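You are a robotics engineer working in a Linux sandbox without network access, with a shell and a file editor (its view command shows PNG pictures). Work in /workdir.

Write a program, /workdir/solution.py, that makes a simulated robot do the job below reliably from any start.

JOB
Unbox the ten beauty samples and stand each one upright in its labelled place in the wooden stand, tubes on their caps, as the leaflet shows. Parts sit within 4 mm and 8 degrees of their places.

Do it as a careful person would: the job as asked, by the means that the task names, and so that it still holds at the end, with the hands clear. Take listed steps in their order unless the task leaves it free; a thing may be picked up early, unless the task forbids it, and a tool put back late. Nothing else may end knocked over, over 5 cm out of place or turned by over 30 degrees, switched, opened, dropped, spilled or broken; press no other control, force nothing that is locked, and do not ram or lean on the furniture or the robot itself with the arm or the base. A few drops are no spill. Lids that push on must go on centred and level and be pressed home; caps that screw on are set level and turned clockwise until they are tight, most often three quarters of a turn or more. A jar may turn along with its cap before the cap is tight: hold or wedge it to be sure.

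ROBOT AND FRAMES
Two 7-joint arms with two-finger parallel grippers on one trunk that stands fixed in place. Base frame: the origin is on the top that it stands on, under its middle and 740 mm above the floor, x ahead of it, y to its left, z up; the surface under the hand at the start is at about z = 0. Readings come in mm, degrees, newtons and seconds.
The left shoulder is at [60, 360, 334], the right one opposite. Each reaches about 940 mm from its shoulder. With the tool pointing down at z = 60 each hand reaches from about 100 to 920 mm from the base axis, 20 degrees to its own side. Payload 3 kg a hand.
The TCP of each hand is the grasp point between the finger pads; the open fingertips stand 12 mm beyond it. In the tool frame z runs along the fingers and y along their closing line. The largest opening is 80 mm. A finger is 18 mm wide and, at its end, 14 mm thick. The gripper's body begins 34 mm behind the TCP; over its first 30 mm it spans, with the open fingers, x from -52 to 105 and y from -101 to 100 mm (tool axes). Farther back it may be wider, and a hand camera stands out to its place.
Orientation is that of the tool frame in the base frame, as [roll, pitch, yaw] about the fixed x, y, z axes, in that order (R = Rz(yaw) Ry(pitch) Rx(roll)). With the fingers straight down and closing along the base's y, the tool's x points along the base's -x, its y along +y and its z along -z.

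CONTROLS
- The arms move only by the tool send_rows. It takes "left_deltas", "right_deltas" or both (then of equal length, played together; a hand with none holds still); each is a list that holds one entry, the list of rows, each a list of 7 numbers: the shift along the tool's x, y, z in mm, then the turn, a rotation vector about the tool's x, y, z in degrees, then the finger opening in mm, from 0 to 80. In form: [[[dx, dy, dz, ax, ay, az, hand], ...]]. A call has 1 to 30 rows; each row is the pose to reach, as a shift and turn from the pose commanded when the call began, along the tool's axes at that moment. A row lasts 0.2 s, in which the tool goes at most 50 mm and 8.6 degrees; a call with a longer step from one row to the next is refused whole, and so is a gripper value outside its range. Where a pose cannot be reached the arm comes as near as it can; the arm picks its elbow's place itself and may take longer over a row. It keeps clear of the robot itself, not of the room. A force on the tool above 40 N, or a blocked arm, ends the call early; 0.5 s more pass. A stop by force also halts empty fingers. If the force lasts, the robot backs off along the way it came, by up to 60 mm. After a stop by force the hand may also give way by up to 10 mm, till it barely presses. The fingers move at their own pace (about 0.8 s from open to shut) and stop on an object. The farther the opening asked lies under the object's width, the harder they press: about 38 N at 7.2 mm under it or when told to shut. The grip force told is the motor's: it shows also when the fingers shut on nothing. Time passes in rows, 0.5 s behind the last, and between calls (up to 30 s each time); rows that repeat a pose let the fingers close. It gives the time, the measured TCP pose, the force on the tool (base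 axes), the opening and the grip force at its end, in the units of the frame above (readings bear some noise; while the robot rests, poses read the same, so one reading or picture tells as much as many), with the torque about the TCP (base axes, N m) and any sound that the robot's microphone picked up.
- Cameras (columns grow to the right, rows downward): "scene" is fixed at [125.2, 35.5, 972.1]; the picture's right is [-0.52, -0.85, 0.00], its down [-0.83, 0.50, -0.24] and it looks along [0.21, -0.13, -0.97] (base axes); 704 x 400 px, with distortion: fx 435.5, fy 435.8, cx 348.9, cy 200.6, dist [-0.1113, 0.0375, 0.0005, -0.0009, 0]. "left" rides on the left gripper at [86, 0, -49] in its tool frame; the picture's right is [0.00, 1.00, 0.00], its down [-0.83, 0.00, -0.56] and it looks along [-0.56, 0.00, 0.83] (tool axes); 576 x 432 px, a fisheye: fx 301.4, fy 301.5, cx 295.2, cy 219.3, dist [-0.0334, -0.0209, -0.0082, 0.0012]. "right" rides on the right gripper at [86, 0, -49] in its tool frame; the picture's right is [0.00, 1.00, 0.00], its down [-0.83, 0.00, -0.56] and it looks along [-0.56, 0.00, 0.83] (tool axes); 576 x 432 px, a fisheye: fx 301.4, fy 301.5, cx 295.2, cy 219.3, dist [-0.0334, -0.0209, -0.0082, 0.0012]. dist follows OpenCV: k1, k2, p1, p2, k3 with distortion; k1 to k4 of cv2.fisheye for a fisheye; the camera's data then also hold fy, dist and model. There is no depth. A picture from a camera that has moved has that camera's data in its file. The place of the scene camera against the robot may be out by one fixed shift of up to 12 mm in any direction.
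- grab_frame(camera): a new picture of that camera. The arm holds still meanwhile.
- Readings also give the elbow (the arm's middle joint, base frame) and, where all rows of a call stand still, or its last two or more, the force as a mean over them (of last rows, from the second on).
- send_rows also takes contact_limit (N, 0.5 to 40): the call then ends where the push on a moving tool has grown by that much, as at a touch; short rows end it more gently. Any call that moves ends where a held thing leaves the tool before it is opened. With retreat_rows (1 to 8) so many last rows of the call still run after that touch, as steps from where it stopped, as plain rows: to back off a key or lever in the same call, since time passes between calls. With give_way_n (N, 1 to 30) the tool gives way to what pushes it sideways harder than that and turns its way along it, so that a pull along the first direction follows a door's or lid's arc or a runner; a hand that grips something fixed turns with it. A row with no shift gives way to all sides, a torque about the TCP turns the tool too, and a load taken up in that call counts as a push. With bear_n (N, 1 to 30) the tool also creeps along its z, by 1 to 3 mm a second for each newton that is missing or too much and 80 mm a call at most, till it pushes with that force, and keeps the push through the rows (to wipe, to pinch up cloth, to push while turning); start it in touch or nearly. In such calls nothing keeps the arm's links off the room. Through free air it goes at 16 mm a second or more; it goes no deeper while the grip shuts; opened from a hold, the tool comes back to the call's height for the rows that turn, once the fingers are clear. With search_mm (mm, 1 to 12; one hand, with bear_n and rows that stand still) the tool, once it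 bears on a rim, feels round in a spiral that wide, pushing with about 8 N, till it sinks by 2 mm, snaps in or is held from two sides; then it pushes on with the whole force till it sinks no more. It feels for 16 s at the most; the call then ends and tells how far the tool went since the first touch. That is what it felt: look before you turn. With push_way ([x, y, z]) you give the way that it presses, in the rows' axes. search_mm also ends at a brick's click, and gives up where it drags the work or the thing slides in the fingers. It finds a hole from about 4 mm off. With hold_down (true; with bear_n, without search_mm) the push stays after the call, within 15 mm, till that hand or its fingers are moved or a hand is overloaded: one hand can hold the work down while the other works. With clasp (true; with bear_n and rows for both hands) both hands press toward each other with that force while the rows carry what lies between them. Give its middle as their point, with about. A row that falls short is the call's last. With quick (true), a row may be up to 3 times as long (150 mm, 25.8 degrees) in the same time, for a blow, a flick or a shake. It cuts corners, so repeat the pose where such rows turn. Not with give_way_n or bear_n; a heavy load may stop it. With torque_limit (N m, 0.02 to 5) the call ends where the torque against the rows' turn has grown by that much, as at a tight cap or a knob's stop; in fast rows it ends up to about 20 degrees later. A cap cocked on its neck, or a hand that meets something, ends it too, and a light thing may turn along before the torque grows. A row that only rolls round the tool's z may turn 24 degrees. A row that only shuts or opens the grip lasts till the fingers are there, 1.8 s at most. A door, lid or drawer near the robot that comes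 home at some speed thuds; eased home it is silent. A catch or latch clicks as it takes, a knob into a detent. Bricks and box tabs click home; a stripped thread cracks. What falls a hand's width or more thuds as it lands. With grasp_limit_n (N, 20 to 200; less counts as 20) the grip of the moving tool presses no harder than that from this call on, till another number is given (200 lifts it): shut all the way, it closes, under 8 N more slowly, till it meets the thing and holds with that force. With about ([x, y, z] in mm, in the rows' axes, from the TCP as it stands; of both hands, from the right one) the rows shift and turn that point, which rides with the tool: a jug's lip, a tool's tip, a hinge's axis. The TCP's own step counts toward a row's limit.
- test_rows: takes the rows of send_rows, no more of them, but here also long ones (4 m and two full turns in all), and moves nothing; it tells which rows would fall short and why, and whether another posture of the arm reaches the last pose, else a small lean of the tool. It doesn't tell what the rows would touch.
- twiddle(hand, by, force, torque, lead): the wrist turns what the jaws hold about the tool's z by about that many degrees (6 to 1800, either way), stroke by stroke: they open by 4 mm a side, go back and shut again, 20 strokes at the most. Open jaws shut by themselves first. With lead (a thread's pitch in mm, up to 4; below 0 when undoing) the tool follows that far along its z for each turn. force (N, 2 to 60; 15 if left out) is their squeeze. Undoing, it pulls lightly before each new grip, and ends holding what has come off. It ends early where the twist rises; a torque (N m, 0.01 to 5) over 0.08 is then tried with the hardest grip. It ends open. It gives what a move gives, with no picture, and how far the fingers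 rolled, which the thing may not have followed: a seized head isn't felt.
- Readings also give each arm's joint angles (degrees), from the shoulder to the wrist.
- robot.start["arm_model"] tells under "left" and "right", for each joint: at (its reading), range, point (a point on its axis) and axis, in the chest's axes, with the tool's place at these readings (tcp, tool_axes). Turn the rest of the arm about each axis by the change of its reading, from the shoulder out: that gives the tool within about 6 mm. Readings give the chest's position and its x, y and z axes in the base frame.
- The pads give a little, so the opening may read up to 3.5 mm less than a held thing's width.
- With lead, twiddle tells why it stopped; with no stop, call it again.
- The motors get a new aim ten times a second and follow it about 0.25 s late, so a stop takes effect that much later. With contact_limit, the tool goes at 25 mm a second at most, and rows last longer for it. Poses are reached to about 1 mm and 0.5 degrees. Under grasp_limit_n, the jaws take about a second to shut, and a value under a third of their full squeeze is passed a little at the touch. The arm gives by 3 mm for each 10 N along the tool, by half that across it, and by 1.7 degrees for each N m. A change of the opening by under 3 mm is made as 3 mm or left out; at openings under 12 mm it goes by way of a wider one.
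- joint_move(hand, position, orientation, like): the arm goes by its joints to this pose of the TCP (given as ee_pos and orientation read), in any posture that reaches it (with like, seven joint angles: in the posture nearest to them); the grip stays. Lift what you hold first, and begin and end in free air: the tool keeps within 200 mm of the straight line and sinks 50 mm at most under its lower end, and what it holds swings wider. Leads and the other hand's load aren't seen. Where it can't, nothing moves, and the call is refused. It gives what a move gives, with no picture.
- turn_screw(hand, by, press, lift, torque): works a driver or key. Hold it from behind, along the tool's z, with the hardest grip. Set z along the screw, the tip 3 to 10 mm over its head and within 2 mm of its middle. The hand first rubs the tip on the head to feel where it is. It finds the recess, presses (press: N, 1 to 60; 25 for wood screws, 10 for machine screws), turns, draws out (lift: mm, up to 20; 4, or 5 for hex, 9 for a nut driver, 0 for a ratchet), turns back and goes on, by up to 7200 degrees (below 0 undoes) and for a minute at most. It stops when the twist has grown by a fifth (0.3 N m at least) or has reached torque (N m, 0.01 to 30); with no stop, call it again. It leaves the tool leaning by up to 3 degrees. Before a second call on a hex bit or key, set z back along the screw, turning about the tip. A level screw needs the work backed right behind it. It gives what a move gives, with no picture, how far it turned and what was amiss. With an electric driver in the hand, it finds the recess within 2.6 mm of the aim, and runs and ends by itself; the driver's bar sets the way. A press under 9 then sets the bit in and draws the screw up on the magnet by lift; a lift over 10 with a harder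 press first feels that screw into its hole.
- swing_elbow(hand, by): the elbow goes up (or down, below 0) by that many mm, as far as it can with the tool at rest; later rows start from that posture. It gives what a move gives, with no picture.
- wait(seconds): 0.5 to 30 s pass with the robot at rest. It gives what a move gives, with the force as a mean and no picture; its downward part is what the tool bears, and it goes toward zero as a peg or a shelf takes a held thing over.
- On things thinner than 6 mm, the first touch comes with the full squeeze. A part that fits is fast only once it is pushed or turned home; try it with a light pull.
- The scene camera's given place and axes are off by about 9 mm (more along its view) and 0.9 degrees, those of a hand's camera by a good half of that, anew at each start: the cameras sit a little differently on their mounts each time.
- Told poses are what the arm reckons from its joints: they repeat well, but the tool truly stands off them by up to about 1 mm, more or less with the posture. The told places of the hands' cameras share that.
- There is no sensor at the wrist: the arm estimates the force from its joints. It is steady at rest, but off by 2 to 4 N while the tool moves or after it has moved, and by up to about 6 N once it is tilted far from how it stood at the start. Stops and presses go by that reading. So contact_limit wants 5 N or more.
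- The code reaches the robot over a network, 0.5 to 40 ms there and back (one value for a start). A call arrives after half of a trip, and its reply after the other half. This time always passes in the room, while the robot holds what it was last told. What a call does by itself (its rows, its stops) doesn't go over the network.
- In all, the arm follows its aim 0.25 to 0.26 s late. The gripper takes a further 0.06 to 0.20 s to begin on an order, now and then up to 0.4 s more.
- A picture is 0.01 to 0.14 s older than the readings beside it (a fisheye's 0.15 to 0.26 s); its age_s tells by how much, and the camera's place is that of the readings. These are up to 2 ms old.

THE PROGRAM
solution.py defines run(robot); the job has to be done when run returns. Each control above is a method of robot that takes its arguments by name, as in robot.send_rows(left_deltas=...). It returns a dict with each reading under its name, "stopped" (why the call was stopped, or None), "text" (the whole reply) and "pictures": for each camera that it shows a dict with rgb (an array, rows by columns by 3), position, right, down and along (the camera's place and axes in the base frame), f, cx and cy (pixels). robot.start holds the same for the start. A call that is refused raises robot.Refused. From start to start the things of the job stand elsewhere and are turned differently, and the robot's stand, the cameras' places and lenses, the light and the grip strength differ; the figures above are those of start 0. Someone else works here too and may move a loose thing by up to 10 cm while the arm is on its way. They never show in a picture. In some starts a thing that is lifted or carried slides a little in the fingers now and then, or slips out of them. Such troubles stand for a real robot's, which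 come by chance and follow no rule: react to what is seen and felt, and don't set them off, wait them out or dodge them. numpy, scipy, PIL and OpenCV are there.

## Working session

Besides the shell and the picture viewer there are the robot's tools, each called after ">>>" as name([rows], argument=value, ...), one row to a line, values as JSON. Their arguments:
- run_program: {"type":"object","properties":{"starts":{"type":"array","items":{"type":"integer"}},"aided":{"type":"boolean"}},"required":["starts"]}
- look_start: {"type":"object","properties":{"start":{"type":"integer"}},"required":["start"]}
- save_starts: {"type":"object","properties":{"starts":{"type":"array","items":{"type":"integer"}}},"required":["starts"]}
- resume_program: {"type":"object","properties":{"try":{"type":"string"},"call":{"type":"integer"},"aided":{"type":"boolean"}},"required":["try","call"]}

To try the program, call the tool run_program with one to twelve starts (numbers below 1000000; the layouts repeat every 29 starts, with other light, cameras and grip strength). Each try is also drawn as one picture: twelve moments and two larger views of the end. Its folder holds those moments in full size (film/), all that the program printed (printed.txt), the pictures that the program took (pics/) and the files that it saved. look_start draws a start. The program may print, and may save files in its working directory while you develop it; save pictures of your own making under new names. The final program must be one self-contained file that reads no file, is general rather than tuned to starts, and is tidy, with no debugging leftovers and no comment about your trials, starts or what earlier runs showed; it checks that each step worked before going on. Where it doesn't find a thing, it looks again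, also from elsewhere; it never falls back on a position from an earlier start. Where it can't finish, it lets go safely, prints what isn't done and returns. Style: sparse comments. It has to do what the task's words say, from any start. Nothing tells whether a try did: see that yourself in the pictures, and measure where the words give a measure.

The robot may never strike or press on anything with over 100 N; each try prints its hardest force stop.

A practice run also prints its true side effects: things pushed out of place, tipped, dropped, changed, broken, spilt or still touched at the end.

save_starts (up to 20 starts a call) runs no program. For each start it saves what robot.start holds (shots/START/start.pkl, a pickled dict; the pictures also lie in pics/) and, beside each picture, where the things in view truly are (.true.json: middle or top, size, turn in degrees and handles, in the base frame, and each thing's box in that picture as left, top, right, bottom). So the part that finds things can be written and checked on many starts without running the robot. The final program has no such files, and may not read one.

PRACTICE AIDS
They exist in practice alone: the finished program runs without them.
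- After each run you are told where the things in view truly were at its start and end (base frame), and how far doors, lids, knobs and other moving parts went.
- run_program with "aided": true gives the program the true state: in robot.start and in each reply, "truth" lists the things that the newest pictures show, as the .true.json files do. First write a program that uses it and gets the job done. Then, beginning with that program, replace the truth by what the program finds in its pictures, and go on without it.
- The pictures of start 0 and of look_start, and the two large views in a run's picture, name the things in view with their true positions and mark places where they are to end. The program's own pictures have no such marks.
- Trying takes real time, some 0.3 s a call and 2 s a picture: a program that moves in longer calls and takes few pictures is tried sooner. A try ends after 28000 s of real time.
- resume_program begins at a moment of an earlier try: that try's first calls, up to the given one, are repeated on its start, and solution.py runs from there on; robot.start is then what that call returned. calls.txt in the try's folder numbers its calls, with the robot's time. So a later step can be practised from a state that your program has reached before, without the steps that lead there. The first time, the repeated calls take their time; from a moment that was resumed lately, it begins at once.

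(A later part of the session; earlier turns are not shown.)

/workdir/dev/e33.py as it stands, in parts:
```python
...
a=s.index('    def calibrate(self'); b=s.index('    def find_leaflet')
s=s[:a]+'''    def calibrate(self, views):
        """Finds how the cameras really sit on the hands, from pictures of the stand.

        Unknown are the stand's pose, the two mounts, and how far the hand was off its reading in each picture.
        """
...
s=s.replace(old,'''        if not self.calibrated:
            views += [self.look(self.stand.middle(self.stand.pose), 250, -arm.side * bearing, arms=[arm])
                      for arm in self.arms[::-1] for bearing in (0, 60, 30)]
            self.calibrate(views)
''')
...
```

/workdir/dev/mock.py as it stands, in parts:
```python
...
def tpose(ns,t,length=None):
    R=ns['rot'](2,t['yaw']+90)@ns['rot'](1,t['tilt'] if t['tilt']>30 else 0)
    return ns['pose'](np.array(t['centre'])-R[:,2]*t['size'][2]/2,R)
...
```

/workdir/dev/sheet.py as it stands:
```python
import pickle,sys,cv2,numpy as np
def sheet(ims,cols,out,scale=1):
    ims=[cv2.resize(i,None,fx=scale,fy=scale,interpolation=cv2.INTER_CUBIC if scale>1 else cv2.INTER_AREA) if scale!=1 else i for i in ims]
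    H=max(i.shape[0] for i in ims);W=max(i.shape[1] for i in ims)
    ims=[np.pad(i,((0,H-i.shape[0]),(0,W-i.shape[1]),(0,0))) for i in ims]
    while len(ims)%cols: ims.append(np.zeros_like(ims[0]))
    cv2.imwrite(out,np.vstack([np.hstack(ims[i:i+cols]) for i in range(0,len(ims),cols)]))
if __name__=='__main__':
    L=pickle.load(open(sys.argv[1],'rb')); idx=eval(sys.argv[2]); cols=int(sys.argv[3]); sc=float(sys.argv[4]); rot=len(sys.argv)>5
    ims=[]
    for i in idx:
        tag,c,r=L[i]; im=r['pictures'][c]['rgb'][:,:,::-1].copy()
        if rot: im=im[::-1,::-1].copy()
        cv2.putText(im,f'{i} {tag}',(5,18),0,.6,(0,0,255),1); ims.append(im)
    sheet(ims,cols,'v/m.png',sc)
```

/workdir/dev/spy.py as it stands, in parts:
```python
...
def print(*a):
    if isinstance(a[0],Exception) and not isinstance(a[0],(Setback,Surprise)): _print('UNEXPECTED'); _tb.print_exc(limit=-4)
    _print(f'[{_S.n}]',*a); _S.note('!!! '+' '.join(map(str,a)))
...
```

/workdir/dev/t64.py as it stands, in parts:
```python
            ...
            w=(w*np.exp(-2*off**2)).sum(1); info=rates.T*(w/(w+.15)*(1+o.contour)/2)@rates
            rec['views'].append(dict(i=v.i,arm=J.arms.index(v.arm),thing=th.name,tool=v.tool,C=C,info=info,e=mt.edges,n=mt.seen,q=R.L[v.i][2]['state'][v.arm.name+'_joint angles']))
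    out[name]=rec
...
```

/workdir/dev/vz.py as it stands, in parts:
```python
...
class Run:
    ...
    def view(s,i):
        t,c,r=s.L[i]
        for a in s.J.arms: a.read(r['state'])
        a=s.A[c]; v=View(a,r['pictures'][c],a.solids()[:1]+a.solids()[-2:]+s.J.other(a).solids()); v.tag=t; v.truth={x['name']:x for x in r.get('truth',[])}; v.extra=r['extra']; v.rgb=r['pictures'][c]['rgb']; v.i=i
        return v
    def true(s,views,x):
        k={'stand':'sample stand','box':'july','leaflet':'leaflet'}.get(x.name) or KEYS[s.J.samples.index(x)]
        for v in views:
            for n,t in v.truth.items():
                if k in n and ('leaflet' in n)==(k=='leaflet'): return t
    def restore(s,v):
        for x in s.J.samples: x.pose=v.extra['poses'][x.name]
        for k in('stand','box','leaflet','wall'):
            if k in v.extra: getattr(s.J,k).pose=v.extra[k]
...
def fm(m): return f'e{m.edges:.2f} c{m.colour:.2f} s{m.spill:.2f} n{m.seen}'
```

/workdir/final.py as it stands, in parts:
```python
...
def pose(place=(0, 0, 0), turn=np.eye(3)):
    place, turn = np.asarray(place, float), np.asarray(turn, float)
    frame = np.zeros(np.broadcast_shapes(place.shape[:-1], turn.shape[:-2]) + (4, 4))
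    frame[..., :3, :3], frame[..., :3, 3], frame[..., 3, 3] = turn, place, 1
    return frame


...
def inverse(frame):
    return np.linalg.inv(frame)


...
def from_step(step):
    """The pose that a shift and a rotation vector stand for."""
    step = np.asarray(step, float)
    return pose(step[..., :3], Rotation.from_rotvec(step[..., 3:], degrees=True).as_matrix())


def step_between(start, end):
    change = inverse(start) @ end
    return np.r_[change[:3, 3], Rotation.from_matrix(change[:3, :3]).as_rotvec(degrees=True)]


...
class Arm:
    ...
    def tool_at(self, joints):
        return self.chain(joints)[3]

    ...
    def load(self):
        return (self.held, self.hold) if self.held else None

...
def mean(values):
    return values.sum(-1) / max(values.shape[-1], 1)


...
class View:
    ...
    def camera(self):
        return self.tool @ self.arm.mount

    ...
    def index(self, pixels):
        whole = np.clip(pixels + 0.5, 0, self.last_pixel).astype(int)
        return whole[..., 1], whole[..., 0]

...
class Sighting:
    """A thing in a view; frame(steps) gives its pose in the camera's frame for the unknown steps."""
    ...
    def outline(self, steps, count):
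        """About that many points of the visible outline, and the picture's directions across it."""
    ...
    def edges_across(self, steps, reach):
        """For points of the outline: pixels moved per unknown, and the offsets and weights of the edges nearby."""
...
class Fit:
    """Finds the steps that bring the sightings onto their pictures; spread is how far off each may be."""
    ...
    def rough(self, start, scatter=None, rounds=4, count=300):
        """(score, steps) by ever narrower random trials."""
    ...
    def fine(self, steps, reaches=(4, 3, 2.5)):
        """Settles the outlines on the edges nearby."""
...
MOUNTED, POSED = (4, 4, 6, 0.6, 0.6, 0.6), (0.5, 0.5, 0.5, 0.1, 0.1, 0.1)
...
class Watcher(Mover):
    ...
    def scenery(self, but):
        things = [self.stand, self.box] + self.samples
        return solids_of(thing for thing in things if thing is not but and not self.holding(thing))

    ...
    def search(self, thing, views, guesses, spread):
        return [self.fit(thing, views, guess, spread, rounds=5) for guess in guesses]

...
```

```bash
cd /workdir; grep -n "stand v\|PIC" runs/036_start314/trace.txt | cut -c1-170 | sed -n 14,50p; grep -n "inspect<check\|check_all" runs/036_start314/trace.txt | grep -v "^[0-9]*:[0-9]* t" | cut -c1-180 | head -30
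```

```text
45:33 PIC 7 r snap<look<survey<_bring2
48:36 PIC 8 r snap<look<survey<_bring2
51:39 PIC 9 r snap<look<survey<_bring2
54:42 PIC 10 r snap<look<around<survey<_bring2
57:45 PIC 11 r snap<look<around<survey<_bring2
58:    fit survey<_bring2 stand v12 e0.93 c0.79 s0.03 n9252 [-0.1 -0.1  0.1  0.1 -0.   0.1] at[ 354.9 -120.8   23.1] err[-1.1 -0.8  0.1] tilt0/0
73:48 PIC 12 r snap<take<_bring2
77:51 PIC 13 r snap<sight<take<_bring2
83:57 PIC 14 r snap<take<_bring2
87:60 PIC 15 r snap<align<put<_bring2
88:    fit measure_stand<align<put stand v1 e0.99 c0.90 s0.02 n478 [ 0.7 -0.5 -0.8 -0.  -0.1 -0.1] at[ 355.5 -121.3   22.2] err[-0.5 -1.3 -0.8] tilt0/0
91:63 PIC 16 r snap<align<put<_bring2
92:    fit measure_stand<align<put stand v1 e0.93 c0.89 s0.02 n431 [-0.3  0.1 -0.   0.  -0.1 -0.1] at[ 355.3 -121.2   23. ] err[-0.7 -1.2 -0. ] tilt0/0
97:67 PIC 17 l snap<side_views<measure_hold<align<put<_bring2
100:    fit side_views<measure_hold<align stand v1 e0.98 c0.80 s0.02 n636 [-0.  -5.5  6.6 -0.6  0.   0.1] at[ 355.2 -126.7   29.6] err[-0.8 -6.7  6.6] tilt1/0
127:75 PIC 18 r snap<put<_bring2
128:    fit measure_stand<put<_bring2 stand v1 e0.92 c0.82 s0.04 n424 [-0.1  0.   0.3  0.  -0.1 -0.1] at[ 355.2 -121.2   23.3] err[-0.8 -1.2  0.3] tilt0/0
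132:78 PIC 19 r snap<look<around<examine<find<_bring2
138:84 PIC 20 l snap<look<around<examine<find<_bring2
152:90 PIC 21 r snap<take<_bring2
156:93 PIC 22 r snap<sight<take<_bring2
163:99 PIC 23 r snap<take<_bring2
167:102 PIC 24 r snap<align<put<_bring2
168:    fit measure_stand<align<put stand v1 e0.99 c0.89 s0.03 n489 [ 0.3 -0.5 -0.6 -0.  -0.1  0.2] at[ 355.5 -121.6   22.4] err[-0.5 -1.6 -0.6] tilt0/0
171:105 PIC 25 r snap<align<put<_bring2
172:    fit measure_stand<align<put stand v1 e0.91 c0.84 s0.04 n435 [-0.2  0.4 -0.2  0.  -0.1 -0.2] at[ 355.4 -121.3   22.8] err[-0.6 -1.3 -0.2] tilt0/0
177:109 PIC 26 l snap<side_views<measure_hold<align<put<_bring2
180:    fit side_views<measure_hold<align stand v1 e0.97 c0.78 s0.03 n637 [-0.1 -5.4  6.9 -0.6  0.1  0.2] at[ 355.3 -126.7   29.7] err[-0.7 -6.7  6.7] tilt1/0
207:117 PIC 27 r snap<put<_bring2
208:    fit measure_stand<put<_bring2 stand v1 e0.92 c0.83 s0.04 n435 [ 0.  -0.1 -0.   0.  -0.1 -0. ] at[ 355.5 -121.4   23. ] err[-0.5 -1.4 -0. ] tilt0/0
212:120 PIC 28 r snap<look<around<examine<find<_bring2
218:126 PIC 29 l snap<look<around<examine<find<_bring2
232:132 PIC 30 r snap<take<_bring2
236:135 PIC 31 r snap<sight<take<_bring2
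243:141 PIC 32 r snap<take<_bring2
247:144 PIC 33 r snap<align<put<_bring2
248:    fit measure_stand<align<put stand v1 e0.98 c0.90 s0.03 n473 [-0.1 -0.2 -0.8 -0.  -0.1  0.2] at[ 355.4 -121.5   22.2] err[-0.6 -1.5 -0.8] tilt0/0
1375:706 PIC 155 r snap<look<check_all
1381:712 PIC 156 l snap<look<check_all
1387:718 PIC 157 r snap<look<check_all
1388:    fit measure_stand<check_all stand v1 e0.91 c0.67 s0.04 n527 [ 0.6 -0.3 -0.1  0.1  0.  -0.2] at[ 353.9 -117.2   22.9] err[-2.1  2.8 -0.1] tilt0/0
1389:    fit inspect<check_all small sachet v3 e0.75 c0.72 s0.26 n366 [ 0.3 -6.6 -0.9  0.7  1.5 -0.3] at[ 400.9 -108.5   65.4] err[-0.1 -0.5 -0.6] tilt1/0
1390:    fit inspect<check_all shampoo can v3 e0.68 c0.60 s0.38 n550 [ 0.4 -1.7 -2.1  1.6  1.1 -7.2] at[ 400.5 -177.5   76.9] err[-0.5 -0.5 -2.1] tilt2/0
1391:    fit inspect<check_all mask tube v3 e0.82 c0.76 s0.00 n375 [ 0.6 -2.8 -1.3  2.6  2.   4. ] at[ 400.8 -238.8   71.7] err[-1.2 -0.8 -2.3] tilt3/0
1392:    fit inspect<check_all hand cream v3 e0.80 c0.68 s0.10 n398 [ 0.4 -2.3 -0.6 -0.6 -0.  -4.7] at[325.5   4.3  50.5] err[-0.5  1.3 -0.5] tilt0/0
1393:    fit inspect<check_all nail polish v3 e0.68 c0.51 s0.14 n376 [ 1.2 -1.8 -0.1 -0.9 -1.1 -3.1] at[325.7 -47.8  42.5] err[-0.3  1.2  0.5] tilt1/0
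1394:    fit inspect<check_all scent vial v3 e0.79 c0.80 s0.58 n317 [-0.7 -0.2  0.9  0.5  0.6 -0.1] at[323.5 -93.7  41.1] err[-1.5  2.3  1.1] tilt1/0
1395:    fit inspect<check_all lipstick v3 e0.73 c0.53 s0.08 n384 [ 0.9 -1.   0.6 -0.6 -1.2 -1.9] at[ 324.8 -135.9   43.7] err[-1.2  1.1  0.7] tilt1/0
1396:    fit inspect<check_all lip balm v3 e0.79 c0.59 s0.02 n182 [-0.9 -3.  -0.3  2.1  0.8 -0.9] at[ 324.2 -187.3   26.1] err[-0.8 -0.3 -0.9] tilt2/0
1397:    fit inspect<check_all serum carton v3 e0.72 c0.37 s0.37 n308 [ 0.2 -1.  -1.3  3.4  0.8  0.3] at[ 323.9 -240.6   44.1] err[-1.1  0.4 -1.9] tilt4/0
2017:1039 PIC 227 r snap<look<check_all
2023:1045 PIC 228 l snap<look<check_all
2029:1051 PIC 229 r snap<look<check_all
2030:    fit measure_stand<check_all stand v1 e0.86 c0.64 s0.12 n571 [-3.   3.4  0.   0.1  0.   0. ] at[ 353.2 -118.    23. ] err[-2.8  2.   0. ] tilt0/0
2031:    fit inspect<check_all small sachet v3 e0.80 c0.72 s0.25 n366 [ 1.4 -6.2 -1.1  0.4  1.1  0.2] at[ 401.2 -108.9   65.3] err[ 0.2 -0.9 -0.7] tilt1/0
2032:    fit inspect<check_all shampoo can v3 e0.74 c0.62 s0.37 n557 [ 1.8 -2.  -2.4 -0.1  0.2 -4.2] at[ 401.3 -178.7   76.7] err[ 0.3 -1.7 -2.3] tilt0/0
2033:    fit inspect<check_all mask tube v3 e0.89 c0.77 s0.00 n388 [ 1.3 -2.1 -1.3  1.7  1.8  3.7] at[ 400.8 -239.    71.7] err[-1.2 -1.  -2.3] tilt3/0
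2034:    fit inspect<check_all hand cream v3 e0.81 c0.66 s0.10 n386 [ 1.3 -1.7 -0.5 -0.7  0.5 -5.5] at[325.6   4.1  50.8] err[-0.4  1.1 -0.2] tilt1/0
2035:    fit inspect<check_all nail polish v3 e0.71 c0.48 s0.15 n368 [ 2.4 -1.8 -1.7 -1.1 -0.8 -1.8] at[326.2 -48.6  41. ] err[ 0.2  0.4 -1. ] tilt1/0
2036:    fit inspect<check_all scent vial v3 e0.77 c0.78 s0.59 n318 [-0.1  0.1  0.2  0.   0.3  1. ] at[323.4 -94.2  40.5] err[-1.6  1.8  0.5] tilt0/0
2037:    fit inspect<check_all lipstick v3 e0.70 c0.54 s0.07 n384 [ 1.3 -0.4  0.4  0.1 -0.  -0.1] at[ 324.6 -136.1   43.6] err[-1.4  0.9  0.6] tilt0/0
2038:    fit inspect<check_all lip balm v3 e0.88 c0.60 s0.00 n177 [-0.2 -2.6 -0.7  1.2  1.4  1.9] at[ 324.2 -187.7   25.8] err[-0.8 -0.7 -1.2] tilt2/0
2039:    fit inspect<check_all serum carton v3 e0.77 c0.36 s0.36 n311 [ 1.1 -1.6 -1.   1.1  0.7 -0.1] at[ 324.2 -242.1   44.4] err[-0.8 -1.1 -1.6] tilt1/0
2644:1378 PIC 299 r snap<look<check_all
2650:1384 PIC 300 l snap<look<check_all
2656:1390 PIC 301 r snap<look<check_all
2657:    fit measure_stand<check_all stand v1 e0.90 c0.66 s0.02 n501 [-2.3  3.9 -0.2  0.1 -0.   0. ] at[ 353.9 -117.2   22.8] err[-2.1  2.8 -0.2] tilt0/0
```

```bash
cd /workdir; cat > dev/t68.py <<'E'
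from vz import *
import gc
name=sys.argv[1]; R=Run(name); J=R.J
m0=[a.mount for a in Watcher(R).arms]
v=R.view(0); vs=[R.view(i) for i in range(4)]; P=tpose(ns,R.true(vs,J.stand)); B=tpose(ns,R.true(vs,J.box))
out=[]; seen=[]
for i,(t,c,r) in enumerate(R.L):
    q=np.array(r['state'][c+'_joint angles'])
    if any(cc==c and abs(q-p).max()<3 for cc,p in seen): continue
    seen.append((c,q))
    v=R.view(i); R.restore(v); J.stand.pose=P; J.box.pose=B
    C=inverse(v.camera)@P
    sg=Sighting(v,J.stand,lambda s:C@from_step(s),J.scenery(J.stand)); f=Fit([sg],(8,8,8,2,2,2))
    if len(sg.outline(np.zeros(6),240)[1])<60: continue
    mt=f.fine(f.rough(np.zeros(6),(4,4,4,.5,.5,.5),rounds=5)[1],(4,3,2.5,2))
    if mt.seen<250 or mt.edges<.85: continue
    C=C@from_step(mt.steps); rates,off,w,o=sg.edges_across(np.zeros(6),2)
    w=(w*np.exp(-2*off**2)).sum(1); info=rates.T*(w/(w+.15)*(1+o.contour)/2)@rates
    out.append(dict(i=i,arm=J.arms.index(v.arm),tool=v.tool,C=C,info=info,q=q))
    if c=='left' or len(sys.argv)>2: print(i,c[0],t[:22],fm(mt),mt.steps,q.round(),v.camera[:3,3].round())
    del v,sg,f; gc.collect()
pickle.dump((m0,P,out),open(f'v/pv_{name}.pkl','wb'))
E
dev/py dev/t68.py 036_start314
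```

```text
1 l look<overview<survey<_ e0.99 c0.79 s0.03 n599 [-1.   -3.    2.45 -0.27  0.12 -0.47] [  2. -42.   4. 160.   4.  75.   3.] [252. 329. 352.]
3 l look<overview<survey<_ e0.99 c0.83 s0.03 n866 [-1.81 -0.61  0.14  0.3   0.15 -0.27] [ 30. -22.  11. 147.  14.  67.  32.] [252.  99. 352.]
4 l look<survey<_bring2 e0.97 c0.76 s0.04 n860 [-2.06  1.25 -0.08  0.28  0.16 -0.21] [ 41.  14.  18. 123.   5.  48.  56.] [ 251. -120.  245.]
5 l look<survey<_bring2 e0.97 c0.81 s0.03 n860 [-0.85 -1.77 -0.19 -0.1  -0.02 -0.16] [ 41.  14.  18. 123.  -2.  53.  16.] [280. -46. 244.]
6 l look<survey<_bring2 e0.98 c0.80 s0.03 n853 [-0.96 -0.44 -0.31  0.07  0.04 -0.17] [ 46.  13.  13. 123.   2.  52.  28.] [264. -67. 245.]
17 l side_views<measure_hol e0.98 c0.80 s0.02 n637 [-1.18 -7.75  6.3  -0.9   0.06 -0.06] [  20.    4.    2.  133.   43.   58. -127.] [523. 184. 205.]
20 l look<around<examine<fi e0.93 c0.87 s0.03 n828 [-2.3  -4.9   0.75 -0.53  0.16 -0.23] [  9.   2.  39. 130.   1.  57.  13.] [319.  34. 292.]
35 l side_views<measure_hol e0.97 c0.82 s0.02 n639 [-1.12 -8.18  6.51 -1.    0.12 -0.01] [  16.    4.    5.  133.   42.   58. -127.] [525. 183. 205.]
84 l take<_bring2 e0.90 c0.71 s0.05 n392 [ -2.89 -11.08   4.79  -1.3    0.64  -0.08] [-20. -10.  53. 140.  -0.  51. -57.] [444. 203. 293.]
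87 l align<put<_bring2 e0.96 c0.82 s0.03 n754 [-3.43 -5.27 -0.13 -0.43  0.51 -0.12] [ 39.  18.  17. 109. -10.  64. -30.] [407. -36. 294.]
88 l align<put<_bring2 e0.93 c0.82 s0.04 n582 [-2.1  -4.45  0.41 -0.52  0.11  0.05] [ 40.  26.  16. 112. -13.  54. -27.] [404. -39. 200.]
90 l align<put<_bring2 e0.97 c0.82 s0.04 n762 [-3.03 -4.91 -0.3  -0.36  0.47 -0.12] [ 48.  16.   6. 111.  -5.  62. -32.] [404. -31. 293.]
91 l align<put<_bring2 e0.90 c0.85 s0.03 n596 [-1.9  -4.37 -0.16 -0.44  0.16 -0.1 ] [ 49.  23.   6. 115.  -8.  50. -30.] [400. -32. 200.]
93 l put<_bring2 e0.95 c0.81 s0.03 n675 [-2.11 -4.52 -0.35 -0.23  0.61 -0.19] [ 48.  21.   7. 113.  -8.  56. -30.] [402. -34. 237.]
105 l hand_over<_bring2 e0.95 c0.83 s0.02 n640 [-8.1  -6.01  4.87 -0.5   0.39 -0.78] [  22.  -30.   -2.  148.   58.   56. -190.] [502. 149. 421.]
107 l align<put<_bring2 e0.99 c0.80 s0.02 n564 [-9.37  2.85  2.94  0.58  1.15 -0.14] [  27.   37.   42.   90.  -26.   64. -195.] [ 402. -320.  285.]
109 l align<put<_bring2 e0.97 c0.77 s0.04 n429 [-7.51  2.21  3.23  0.41  0.85  0.01] [  28.   44.   39.   93.  -30.   55. -192.] [ 399. -321.  197.]
114 l hand_over<_bring2 e0.90 c0.73 s0.02 n380 [-6.68  2.73  0.06  0.25  0.08 -0.55] [ 30. -29.  -7. 149.  56.  53.  80.] [421.  87. 480.]
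116 l align<put<_bring2 e0.98 c0.81 s0.04 n601 [-1.94  0.96 -1.12  0.2   0.   -0.18] [ 36. -10.  18. 146.   4.  44.  51.] [236.   4. 277.]
118 l align<put<_bring2 e0.90 c0.80 s0.04 n568 [-1.17  1.23 -0.45  0.44  0.23 -0.06] [ 34.   6.  19. 149.  -8.  25.  61.] [238.  -0. 165.]
119 l put<_bring2 e0.95 c0.84 s0.04 n661 [-1.23  0.91 -0.69  0.33 -0.13  0.04] [ 34.  -2.  20. 148.  -1.  34.  55.] [241.  -1. 220.]
132 l take<_bring2 e0.94 c0.69 s0.04 n337 [-0.97 -0.65  0.03 -0.27 -0.11 -0.35] [ 20. -24.   9. 158.   4.  45.  25.] [302. 187. 280.]
136 l align<put<_bring2 e0.93 c0.74 s0.04 n597 [-2.28  1.72 -0.45  0.3   0.01 -0.07] [ 40.  10.  22. 122.  -4.  50.  65.] [ 240. -140.  282.]
137 l align<put<_bring2 e0.88 c0.72 s0.02 n563 [-1.86  2.37  0.38  0.46  0.13  0.02] [ 45.  22.  17. 123. -10.  38.  69.] [ 241. -142.  171.]
138 l put<_bring2 e0.92 c0.78 s0.02 n603 [-1.99  2.02  0.14  0.44  0.21  0.02] [ 44.  16.  18. 122.  -6.  45.  66.] [ 243. -140.  225.]
143 l align<put<_bring2 e0.86 c0.74 s0.04 n581 [-6.43 -4.36 -2.   -0.19  0.61 -0.16] [ 64.  24.   8. 105. -29.  64. -53.] [ 365. -149.  280.]
145 l put<_bring2 e0.87 c0.76 s0.03 n588 [-6.09 -3.6  -2.04 -0.34  1.26 -0.04] [ 61.  25.  10. 106. -29.  60. -52.] [ 364. -150.  253.]
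151 l align<put<_bring2 e0.93 c0.76 s0.04 n459 [-2.71  3.51 -0.59  0.64  0.05  0.  ] [57. 26. 11. 99. -6. 56. 70.] [ 238. -248.  272.]
153 l align<put<_bring2 e0.93 c0.80 s0.03 n386 [-2.57  3.24  0.46  0.46  0.24  0.07] [ 59.  34.   9. 103. -10.  43.  72.] [ 237. -242.  160.]
154 l put<_bring2 e0.94 c0.77 s0.03 n521 [-2.85  3.18  0.37  0.5   0.27  0.03] [ 58.  29.  10. 102.  -8.  49.  71.] [ 239. -243.  220.]
156 l look<check_all e0.91 c0.66 s0.04 n526 [-2.23  2.77 -0.06  0.28  0.23 -0.19] [ 49.   6.  17. 132.  -4.  42.  68.] [ 196. -117.  249.]
188 l look<around<examine<fi e0.88 c0.86 s0.09 n535 [-1.68 -4.04  1.1  -0.42 -0.26 -0.2 ] [ 13.   1.  36. 131.   2.  57.  13.] [313.  34. 292.]
244 l look<around<examine<fi e0.87 c0.85 s0.09 n541 [-1.56 -3.66  0.59 -0.35 -0.4  -0.15] [ 22.   1.  27. 131.   2.  57.  12.] [313.  34. 292.]
```

```bash
cd /workdir; cat > dev/t69.py <<'E'
from vz import *
name=sys.argv[1]; m0,P,V=pickle.load(open(f'v/pv_{name}.pkl','rb'))
R=Run(name); J=R.J
for a in(0,1):
    arm=J.arms[a]; U=[v for v in V if v['arm']==a]; W=[]
    for v in U:
        A=inverse(v['tool']@m0[a]@v['C'])@v['tool']
        Jn=np.array([step_between(np.eye(4),A@from_step(1e-3*e)@inverse(A))/1e-3 for e in np.eye(6)]).T
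        W.append(np.linalg.cholesky(np.linalg.inv(np.linalg.inv(v['info']/(8*.3**2)+1e-6*np.eye(6))+Jn@np.diag(np.repeat((.5,.1),3)**2)@Jn.T)).T)
    print(arm.name,len(U),'used',step_between(m0[a],arm.mount))
    for tag,sp in(('mount',np.r_[MOUNTED,[1e-4]*13]),('joints',np.r_[MOUNTED,[.5]*7,[1e-4]*6]),('base',np.r_[MOUNTED,[1e-4]*7,3,3,3,.5,.5,.5])):
        def miss(p): return [step_between(pose(arm.shoulder)@from_step(p[13:])@pose(-arm.shoulder)@arm.tool_at(v['q']+p[6:13])@inverse(arm.tool_at(v['q']))@v['tool']@m0[a]@from_step(p[:6])@v['C'],P) for v in U]
        def res(p): return np.concatenate([p/sp]+[w@m for w,m in zip(W,miss(p))])
        p=np.zeros(19)
        for _ in range(3):
            r0=res(p); Jm=np.array([(res(p+1e-4*e)-r0)/1e-4 for e in np.eye(19)]).T; p=p-np.linalg.lstsq(Jm,r0,rcond=None)[0]
        print('  ',tag,'chi',np.sqrt((res(p)[19:]**2).mean()).round(2),'rms',np.sqrt((np.array(miss(p))**2).mean(0)),'\n      ',p[:6],p[6:13],p[13:])
E
dev/py dev/t69.py 036_start314; dev/py dev/t68.py 036_start313 > /dev/null; dev/py dev/t69.py 036_start313
```

```text
right 55 used [-2.95 -2.04  1.54  0.01 -0.32  0.44]
   mount chi 1.23 rms [0.3  0.79 0.75 0.1  0.36 0.12] 
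       [-3.1  -0.85  2.   -0.03 -0.11  0.22] [-0.  0.  0. -0. -0. -0.  0.] [ 0.  0. -0. -0.  0. -0.]
   joints chi 1.07 rms [0.39 0.76 0.77 0.1  0.29 0.13] 
       [-3.35 -1.47  2.17 -0.08 -0.03  0.22] [-0.25  0.18  0.24 -0.29 -0.05  0.26  0.08] [ 0.  0. -0.  0.  0. -0.]
   base chi 1.03 rms [0.26 0.74 0.69 0.11 0.26 0.12] 
       [-3.06 -1.63  2.18 -0.13 -0.11  0.25] [ 0. -0.  0. -0. -0.  0.  0.] [ 1.71  0.44  1.89 -0.07  0.24  0.02]
left 33 used [-1.34  0.52  5.51 -0.53  0.07  0.71]
   mount chi 3.43 rms [4.06 3.29 1.78 0.34 0.49 0.15] 
       [-1.53  0.22  4.98 -0.26  0.    0.5 ] [-0. -0. -0. -0. -0. -0. -0.] [ 0.  0. -0.  0. -0.  0.]
   joints chi 0.98 rms [0.44 0.92 0.37 0.15 0.23 0.09] 
       [-3.4  -1.03  5.76 -0.04  0.04  0.24] [-0.01 -0.32 -0.23  0.19 -0.58 -0.28 -0.08] [ 0.  0. -0.  0.  0.  0.]
   base chi 1.79 rms [1.24 1.94 1.48 0.29 0.27 0.14] 
       [-2.99  0.13  3.48 -0.03 -0.13  0.56] [-0. -0.  0.  0. -0. -0. -0.] [ 0.74  0.97 -3.92 -0.02 -0.54  0.14]
right 30 used [ 1.82 -1.13  3.92 -0.48  0.37  0.2 ]
   mount chi 1.15 rms [0.51 0.88 0.66 0.09 0.27 0.09] 
       [ 1.39 -1.07  3.88 -0.53  0.47  0.23] [-0. -0. -0. -0. -0. -0.  0.] [ 0.  0. -0.  0. -0. -0.]
   joints chi 0.98 rms [0.41 0.57 0.72 0.09 0.26 0.1 ] 
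       [ 1.39 -1.55  3.78 -0.56  0.48  0.2 ] [-0.29  0.13  0.24 -0.17  0.04  0.06 -0.04] [ 0.  0. -0.  0.  0. -0.]
   base chi 0.9 rms [0.3  0.71 0.53 0.1  0.21 0.09] 
       [ 1.37 -0.87  1.59 -0.61  0.44  0.18] [-0. -0.  0. -0. -0. -0. -0.] [ 1.6   0.66 -1.39  0.03  0.21 -0.05]
left 33 used [ 1.71  3.62 -7.21 -0.24 -0.19 -0.31]
   mount chi 1.02 rms [0.66 0.79 0.8  0.14 0.22 0.08] 
       [ 1.51  3.21 -7.3  -0.4  -0.17 -0.25] [-0. -0. -0. -0. -0. -0.  0.] [ 0. -0. -0. -0. -0.  0.]
   joints chi 0.8 rms [0.37 0.7  0.51 0.14 0.22 0.08] 
       [ 2.04  2.87 -8.03 -0.38 -0.18 -0.24] [-0.03  0.21  0.01 -0.27 -0.06  0.07  0.02] [ 0. -0.  0. -0.  0.  0.]
   base chi 0.82 rms [0.33 0.72 0.75 0.15 0.22 0.08] 
       [ 1.77  2.48 -7.66 -0.45 -0.17 -0.28] [ 0.  0. -0. -0. -0. -0.  0.] [ 1.69 -0.37  0.7   0.02  0.1  -0.03]
```

```bash
cd /workdir; cat > dev/t70.py <<'E'
import glob,re,numpy as np
rows=[]
for f in sorted(glob.glob('runs/0[123]*/trace.txt')):
    e=[np.array(m.group(1).split(),float) for l in open(f) if re.search(r'fit (side_views|measure_stand)\S* stand v1 e(0\.[89]|1)',l) and (m:=re.search(r'err\[(.*?)\]',l))]
    if len(e)>10: s=np.linalg.norm(e,axis=1); rows.append((np.percentile(s,90).round(1),s.max().round(1),f.split('/')[1]))
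rows.sort(reverse=True); print(len(rows)); print([tuple(map(str,r)) for r in rows[:16]]); print(np.percentile([r[0] for r in rows],[10,50,90]))
E
dev/py dev/t70.py
```

```text
98
[('9.5', '10.2', '036_start314'), ('7.0', '8.5', '035_start314'), ('2.9', '3.3', '023_start246'), ('2.5', '2.9', '027_start277'), ('2.5', '2.9', '019_start173'), ('2.4', '3.1', '021_start227'), ('2.3', '2.4', '018_start121'), ('2.2', '3.0', '033_start14'), ('2.2', '2.8', '024_start247'), ('2.2', '2.6', '035_start317'), ('2.2', '2.5', '035_start313'), ('2.1', '3.0', '017_start102'), ('2.1', '2.8', '016_start61'), ('2.1', '2.5', '036_start324'), ('2.1', '2.3', '035_start310'), ('2.0', '2.9', '019_start154')]
[1.1 1.6 2.2]
```

```bash
cd /workdir; grep -n "==\|!!!" runs/036_start254/trace.txt | tail -22 | cut -c1-170; sed -n '/^35[5-9] \|^36[0-9] /p' runs/036_start254/trace.txt | cut -c1-200; grep -c "no free way" runs/03[3-6]*/printed.txt | grep -v ":0"
```

```text
436:  == plan_take lipstick -> l[ 0 12 64  0  0] 0.4s
452:  == plan_put lipstick -> l[359.9  12.6  64.   -0.3   1.4] drop 8 0.0s
466:  == insert left -> True 1.5s
473:  == plan_take lip balm -> l[30  0 42  0  0] 17.5s
493:  == plan_put lip balm -> l[31.  -0.4 41.7  0.   0.3] drop 8 0.0s
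508:  == insert left -> True 1.3s
515:  == plan_take serum carton -> r[  0 -90  26   6   0] 7.6s
533:  == plan_put serum carton -> None 0.0s
534:  == plan_meeting right -> [ 0 12 62  0  0] 1.6s
545:  == plan_put serum carton -> l[ 0. 12. 62. -0.  0.] drop 0 0.0s
551:!!! no free way for the left arm
552:  == plan_put serum carton -> l[ 0. 12. 62. -0.  0.] drop 0 0.1s
555:!!! no free way for the left arm
556:  == plan_put serum carton -> l[ 0. 12. 62. -0.  0.] drop 0 0.1s
559:!!! no free way for the left arm
560:  == plan_rest left -> l[-0. 12. 62. -0.  0.] drop 0 0.4s
590:  == plan_take serum carton -> r[90 72 62  0  0] 1.0s
610:  == plan_put serum carton -> r[269.5  72.2  62.7   0.6  -0.2] drop 0 0.0s
623:  == insert right -> False 0.8s
661:  == insert right -> True 2.0s
696:!!! All ten samples stand in their places.
697:!!! real 689 cpu 148 pics 92 t 778.7 refused 0 MB 330
355 t580.4 send l close_on<hand_over<_bring2 p[421.9  50.  339.6] q[ 29 -19  -1 149  82  51  60] F[1.2, 3.5, -0.3] op41.2  
356 t582.4 send l grip<close_on<hand_over<_bring2 p[421.9  50.1 339.5] q[ 29 -19  -1 149  82  51  60] F[1.3, 3.1, -0.7] op31.2  
357 t583.4 send r set_fingers<hand_over<_bring2 p[420.8  15.1 320.9] q[ 32 -12   9 141  58  37 -92] F[-1.6, -0.8, 1.6] op41.0  
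358 t585.1 send r hand_over<_bring2 p[421.  -30.  374.7] q[ 29 -21   6 142  51  46 -88] F[-1.3, -1.8, 3.1] op41.0  
359 t587.1 join r swing<travel<_travel<arrange<trying<put<_bring2 p[ 500.6 -360.3  365.1] q[ -1 -20   1 135   1  65 -45] F[-3.2, -1.2, 0.3] op41.0  
360 t592.5 join l swing<travel<_travel<arrange<trying<put<_bring2 p[510.9 381.5 342.9] q[-12 -20  -1 142  40  58   8] F[1.9, -0.5, -1.0] op31.4  
361 t594.7 join l swing<travel<_travel<arrange<trying<put<_bring2 p[312.3 721.1 364.9] q[-53 -20  -2 135  -1  65 -44] F[0.6, -0.9, -0.9] op31.4  
362 t600.1 join r swing<travel<_travel<arrange<trying<put<_bring2 p[ 312.4 -720.8  364.9] q[-57 -20   2 135   1  65 -46] F[-0.8, -0.5, 3.1] op41.0  
363 t602.6 join r swing<travel<_travel<arrange<trying<put<_bring2 p[ 500.6 -359.6  365.1] q[  0 -20   0 135   0  65 -45] F[-1.8, -2.1, 0.8] op41.0  
364 t615.9 join r swing<travel<_travel<arrange<trying<put<_bring2 p[ 312.2 -720.9  364.5] q[-57 -20   1 135   1  65 -46] F[-0.9, -2.0, 1.2] op41.0  
365 t618.2 join r swing<travel<_travel<arrange<trying<put<_bring2 p[ 500.6 -359.2  364.1] q[  0 -20   0 135   0  65 -45] F[-0.6, -0.1, 1.1] op41.0  
366 t629.8 join r swing<travel<_travel<arrange<trying<put<_bring2 p[ 312.  -720.6  364.7] q[-56 -20   1 135   1  65 -46] F[-0.6, -0.3, 0.6] op41.0  
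367 t632.9 join r swing<travel<_travel<arrange<trying<put<_bring2 p[ 500.4 -359.6  365. ] q[  0 -20   0 135   0  65 -45] F[-0.7, -2.8, -0.1] op41.0  
368 t638.8 join r swing<travel<_travel<arrange<set_down<_bring2 p[ 312.6 -721.   364.3] q[-57 -20   2 135   1  65 -46] F[0.6, -0.6, 1.0] op41.0  
369 t641.1 join l swing<travel<_travel<arrange<set_down<_bring2 p[484.2 334.  308.4] q[ -5 -17   7 139   4  63 -17] F[-0.1, 1.8, -0.8] op31.4  
runs/034_start305/printed.txt:1
runs/036_start254/printed.txt:3
```

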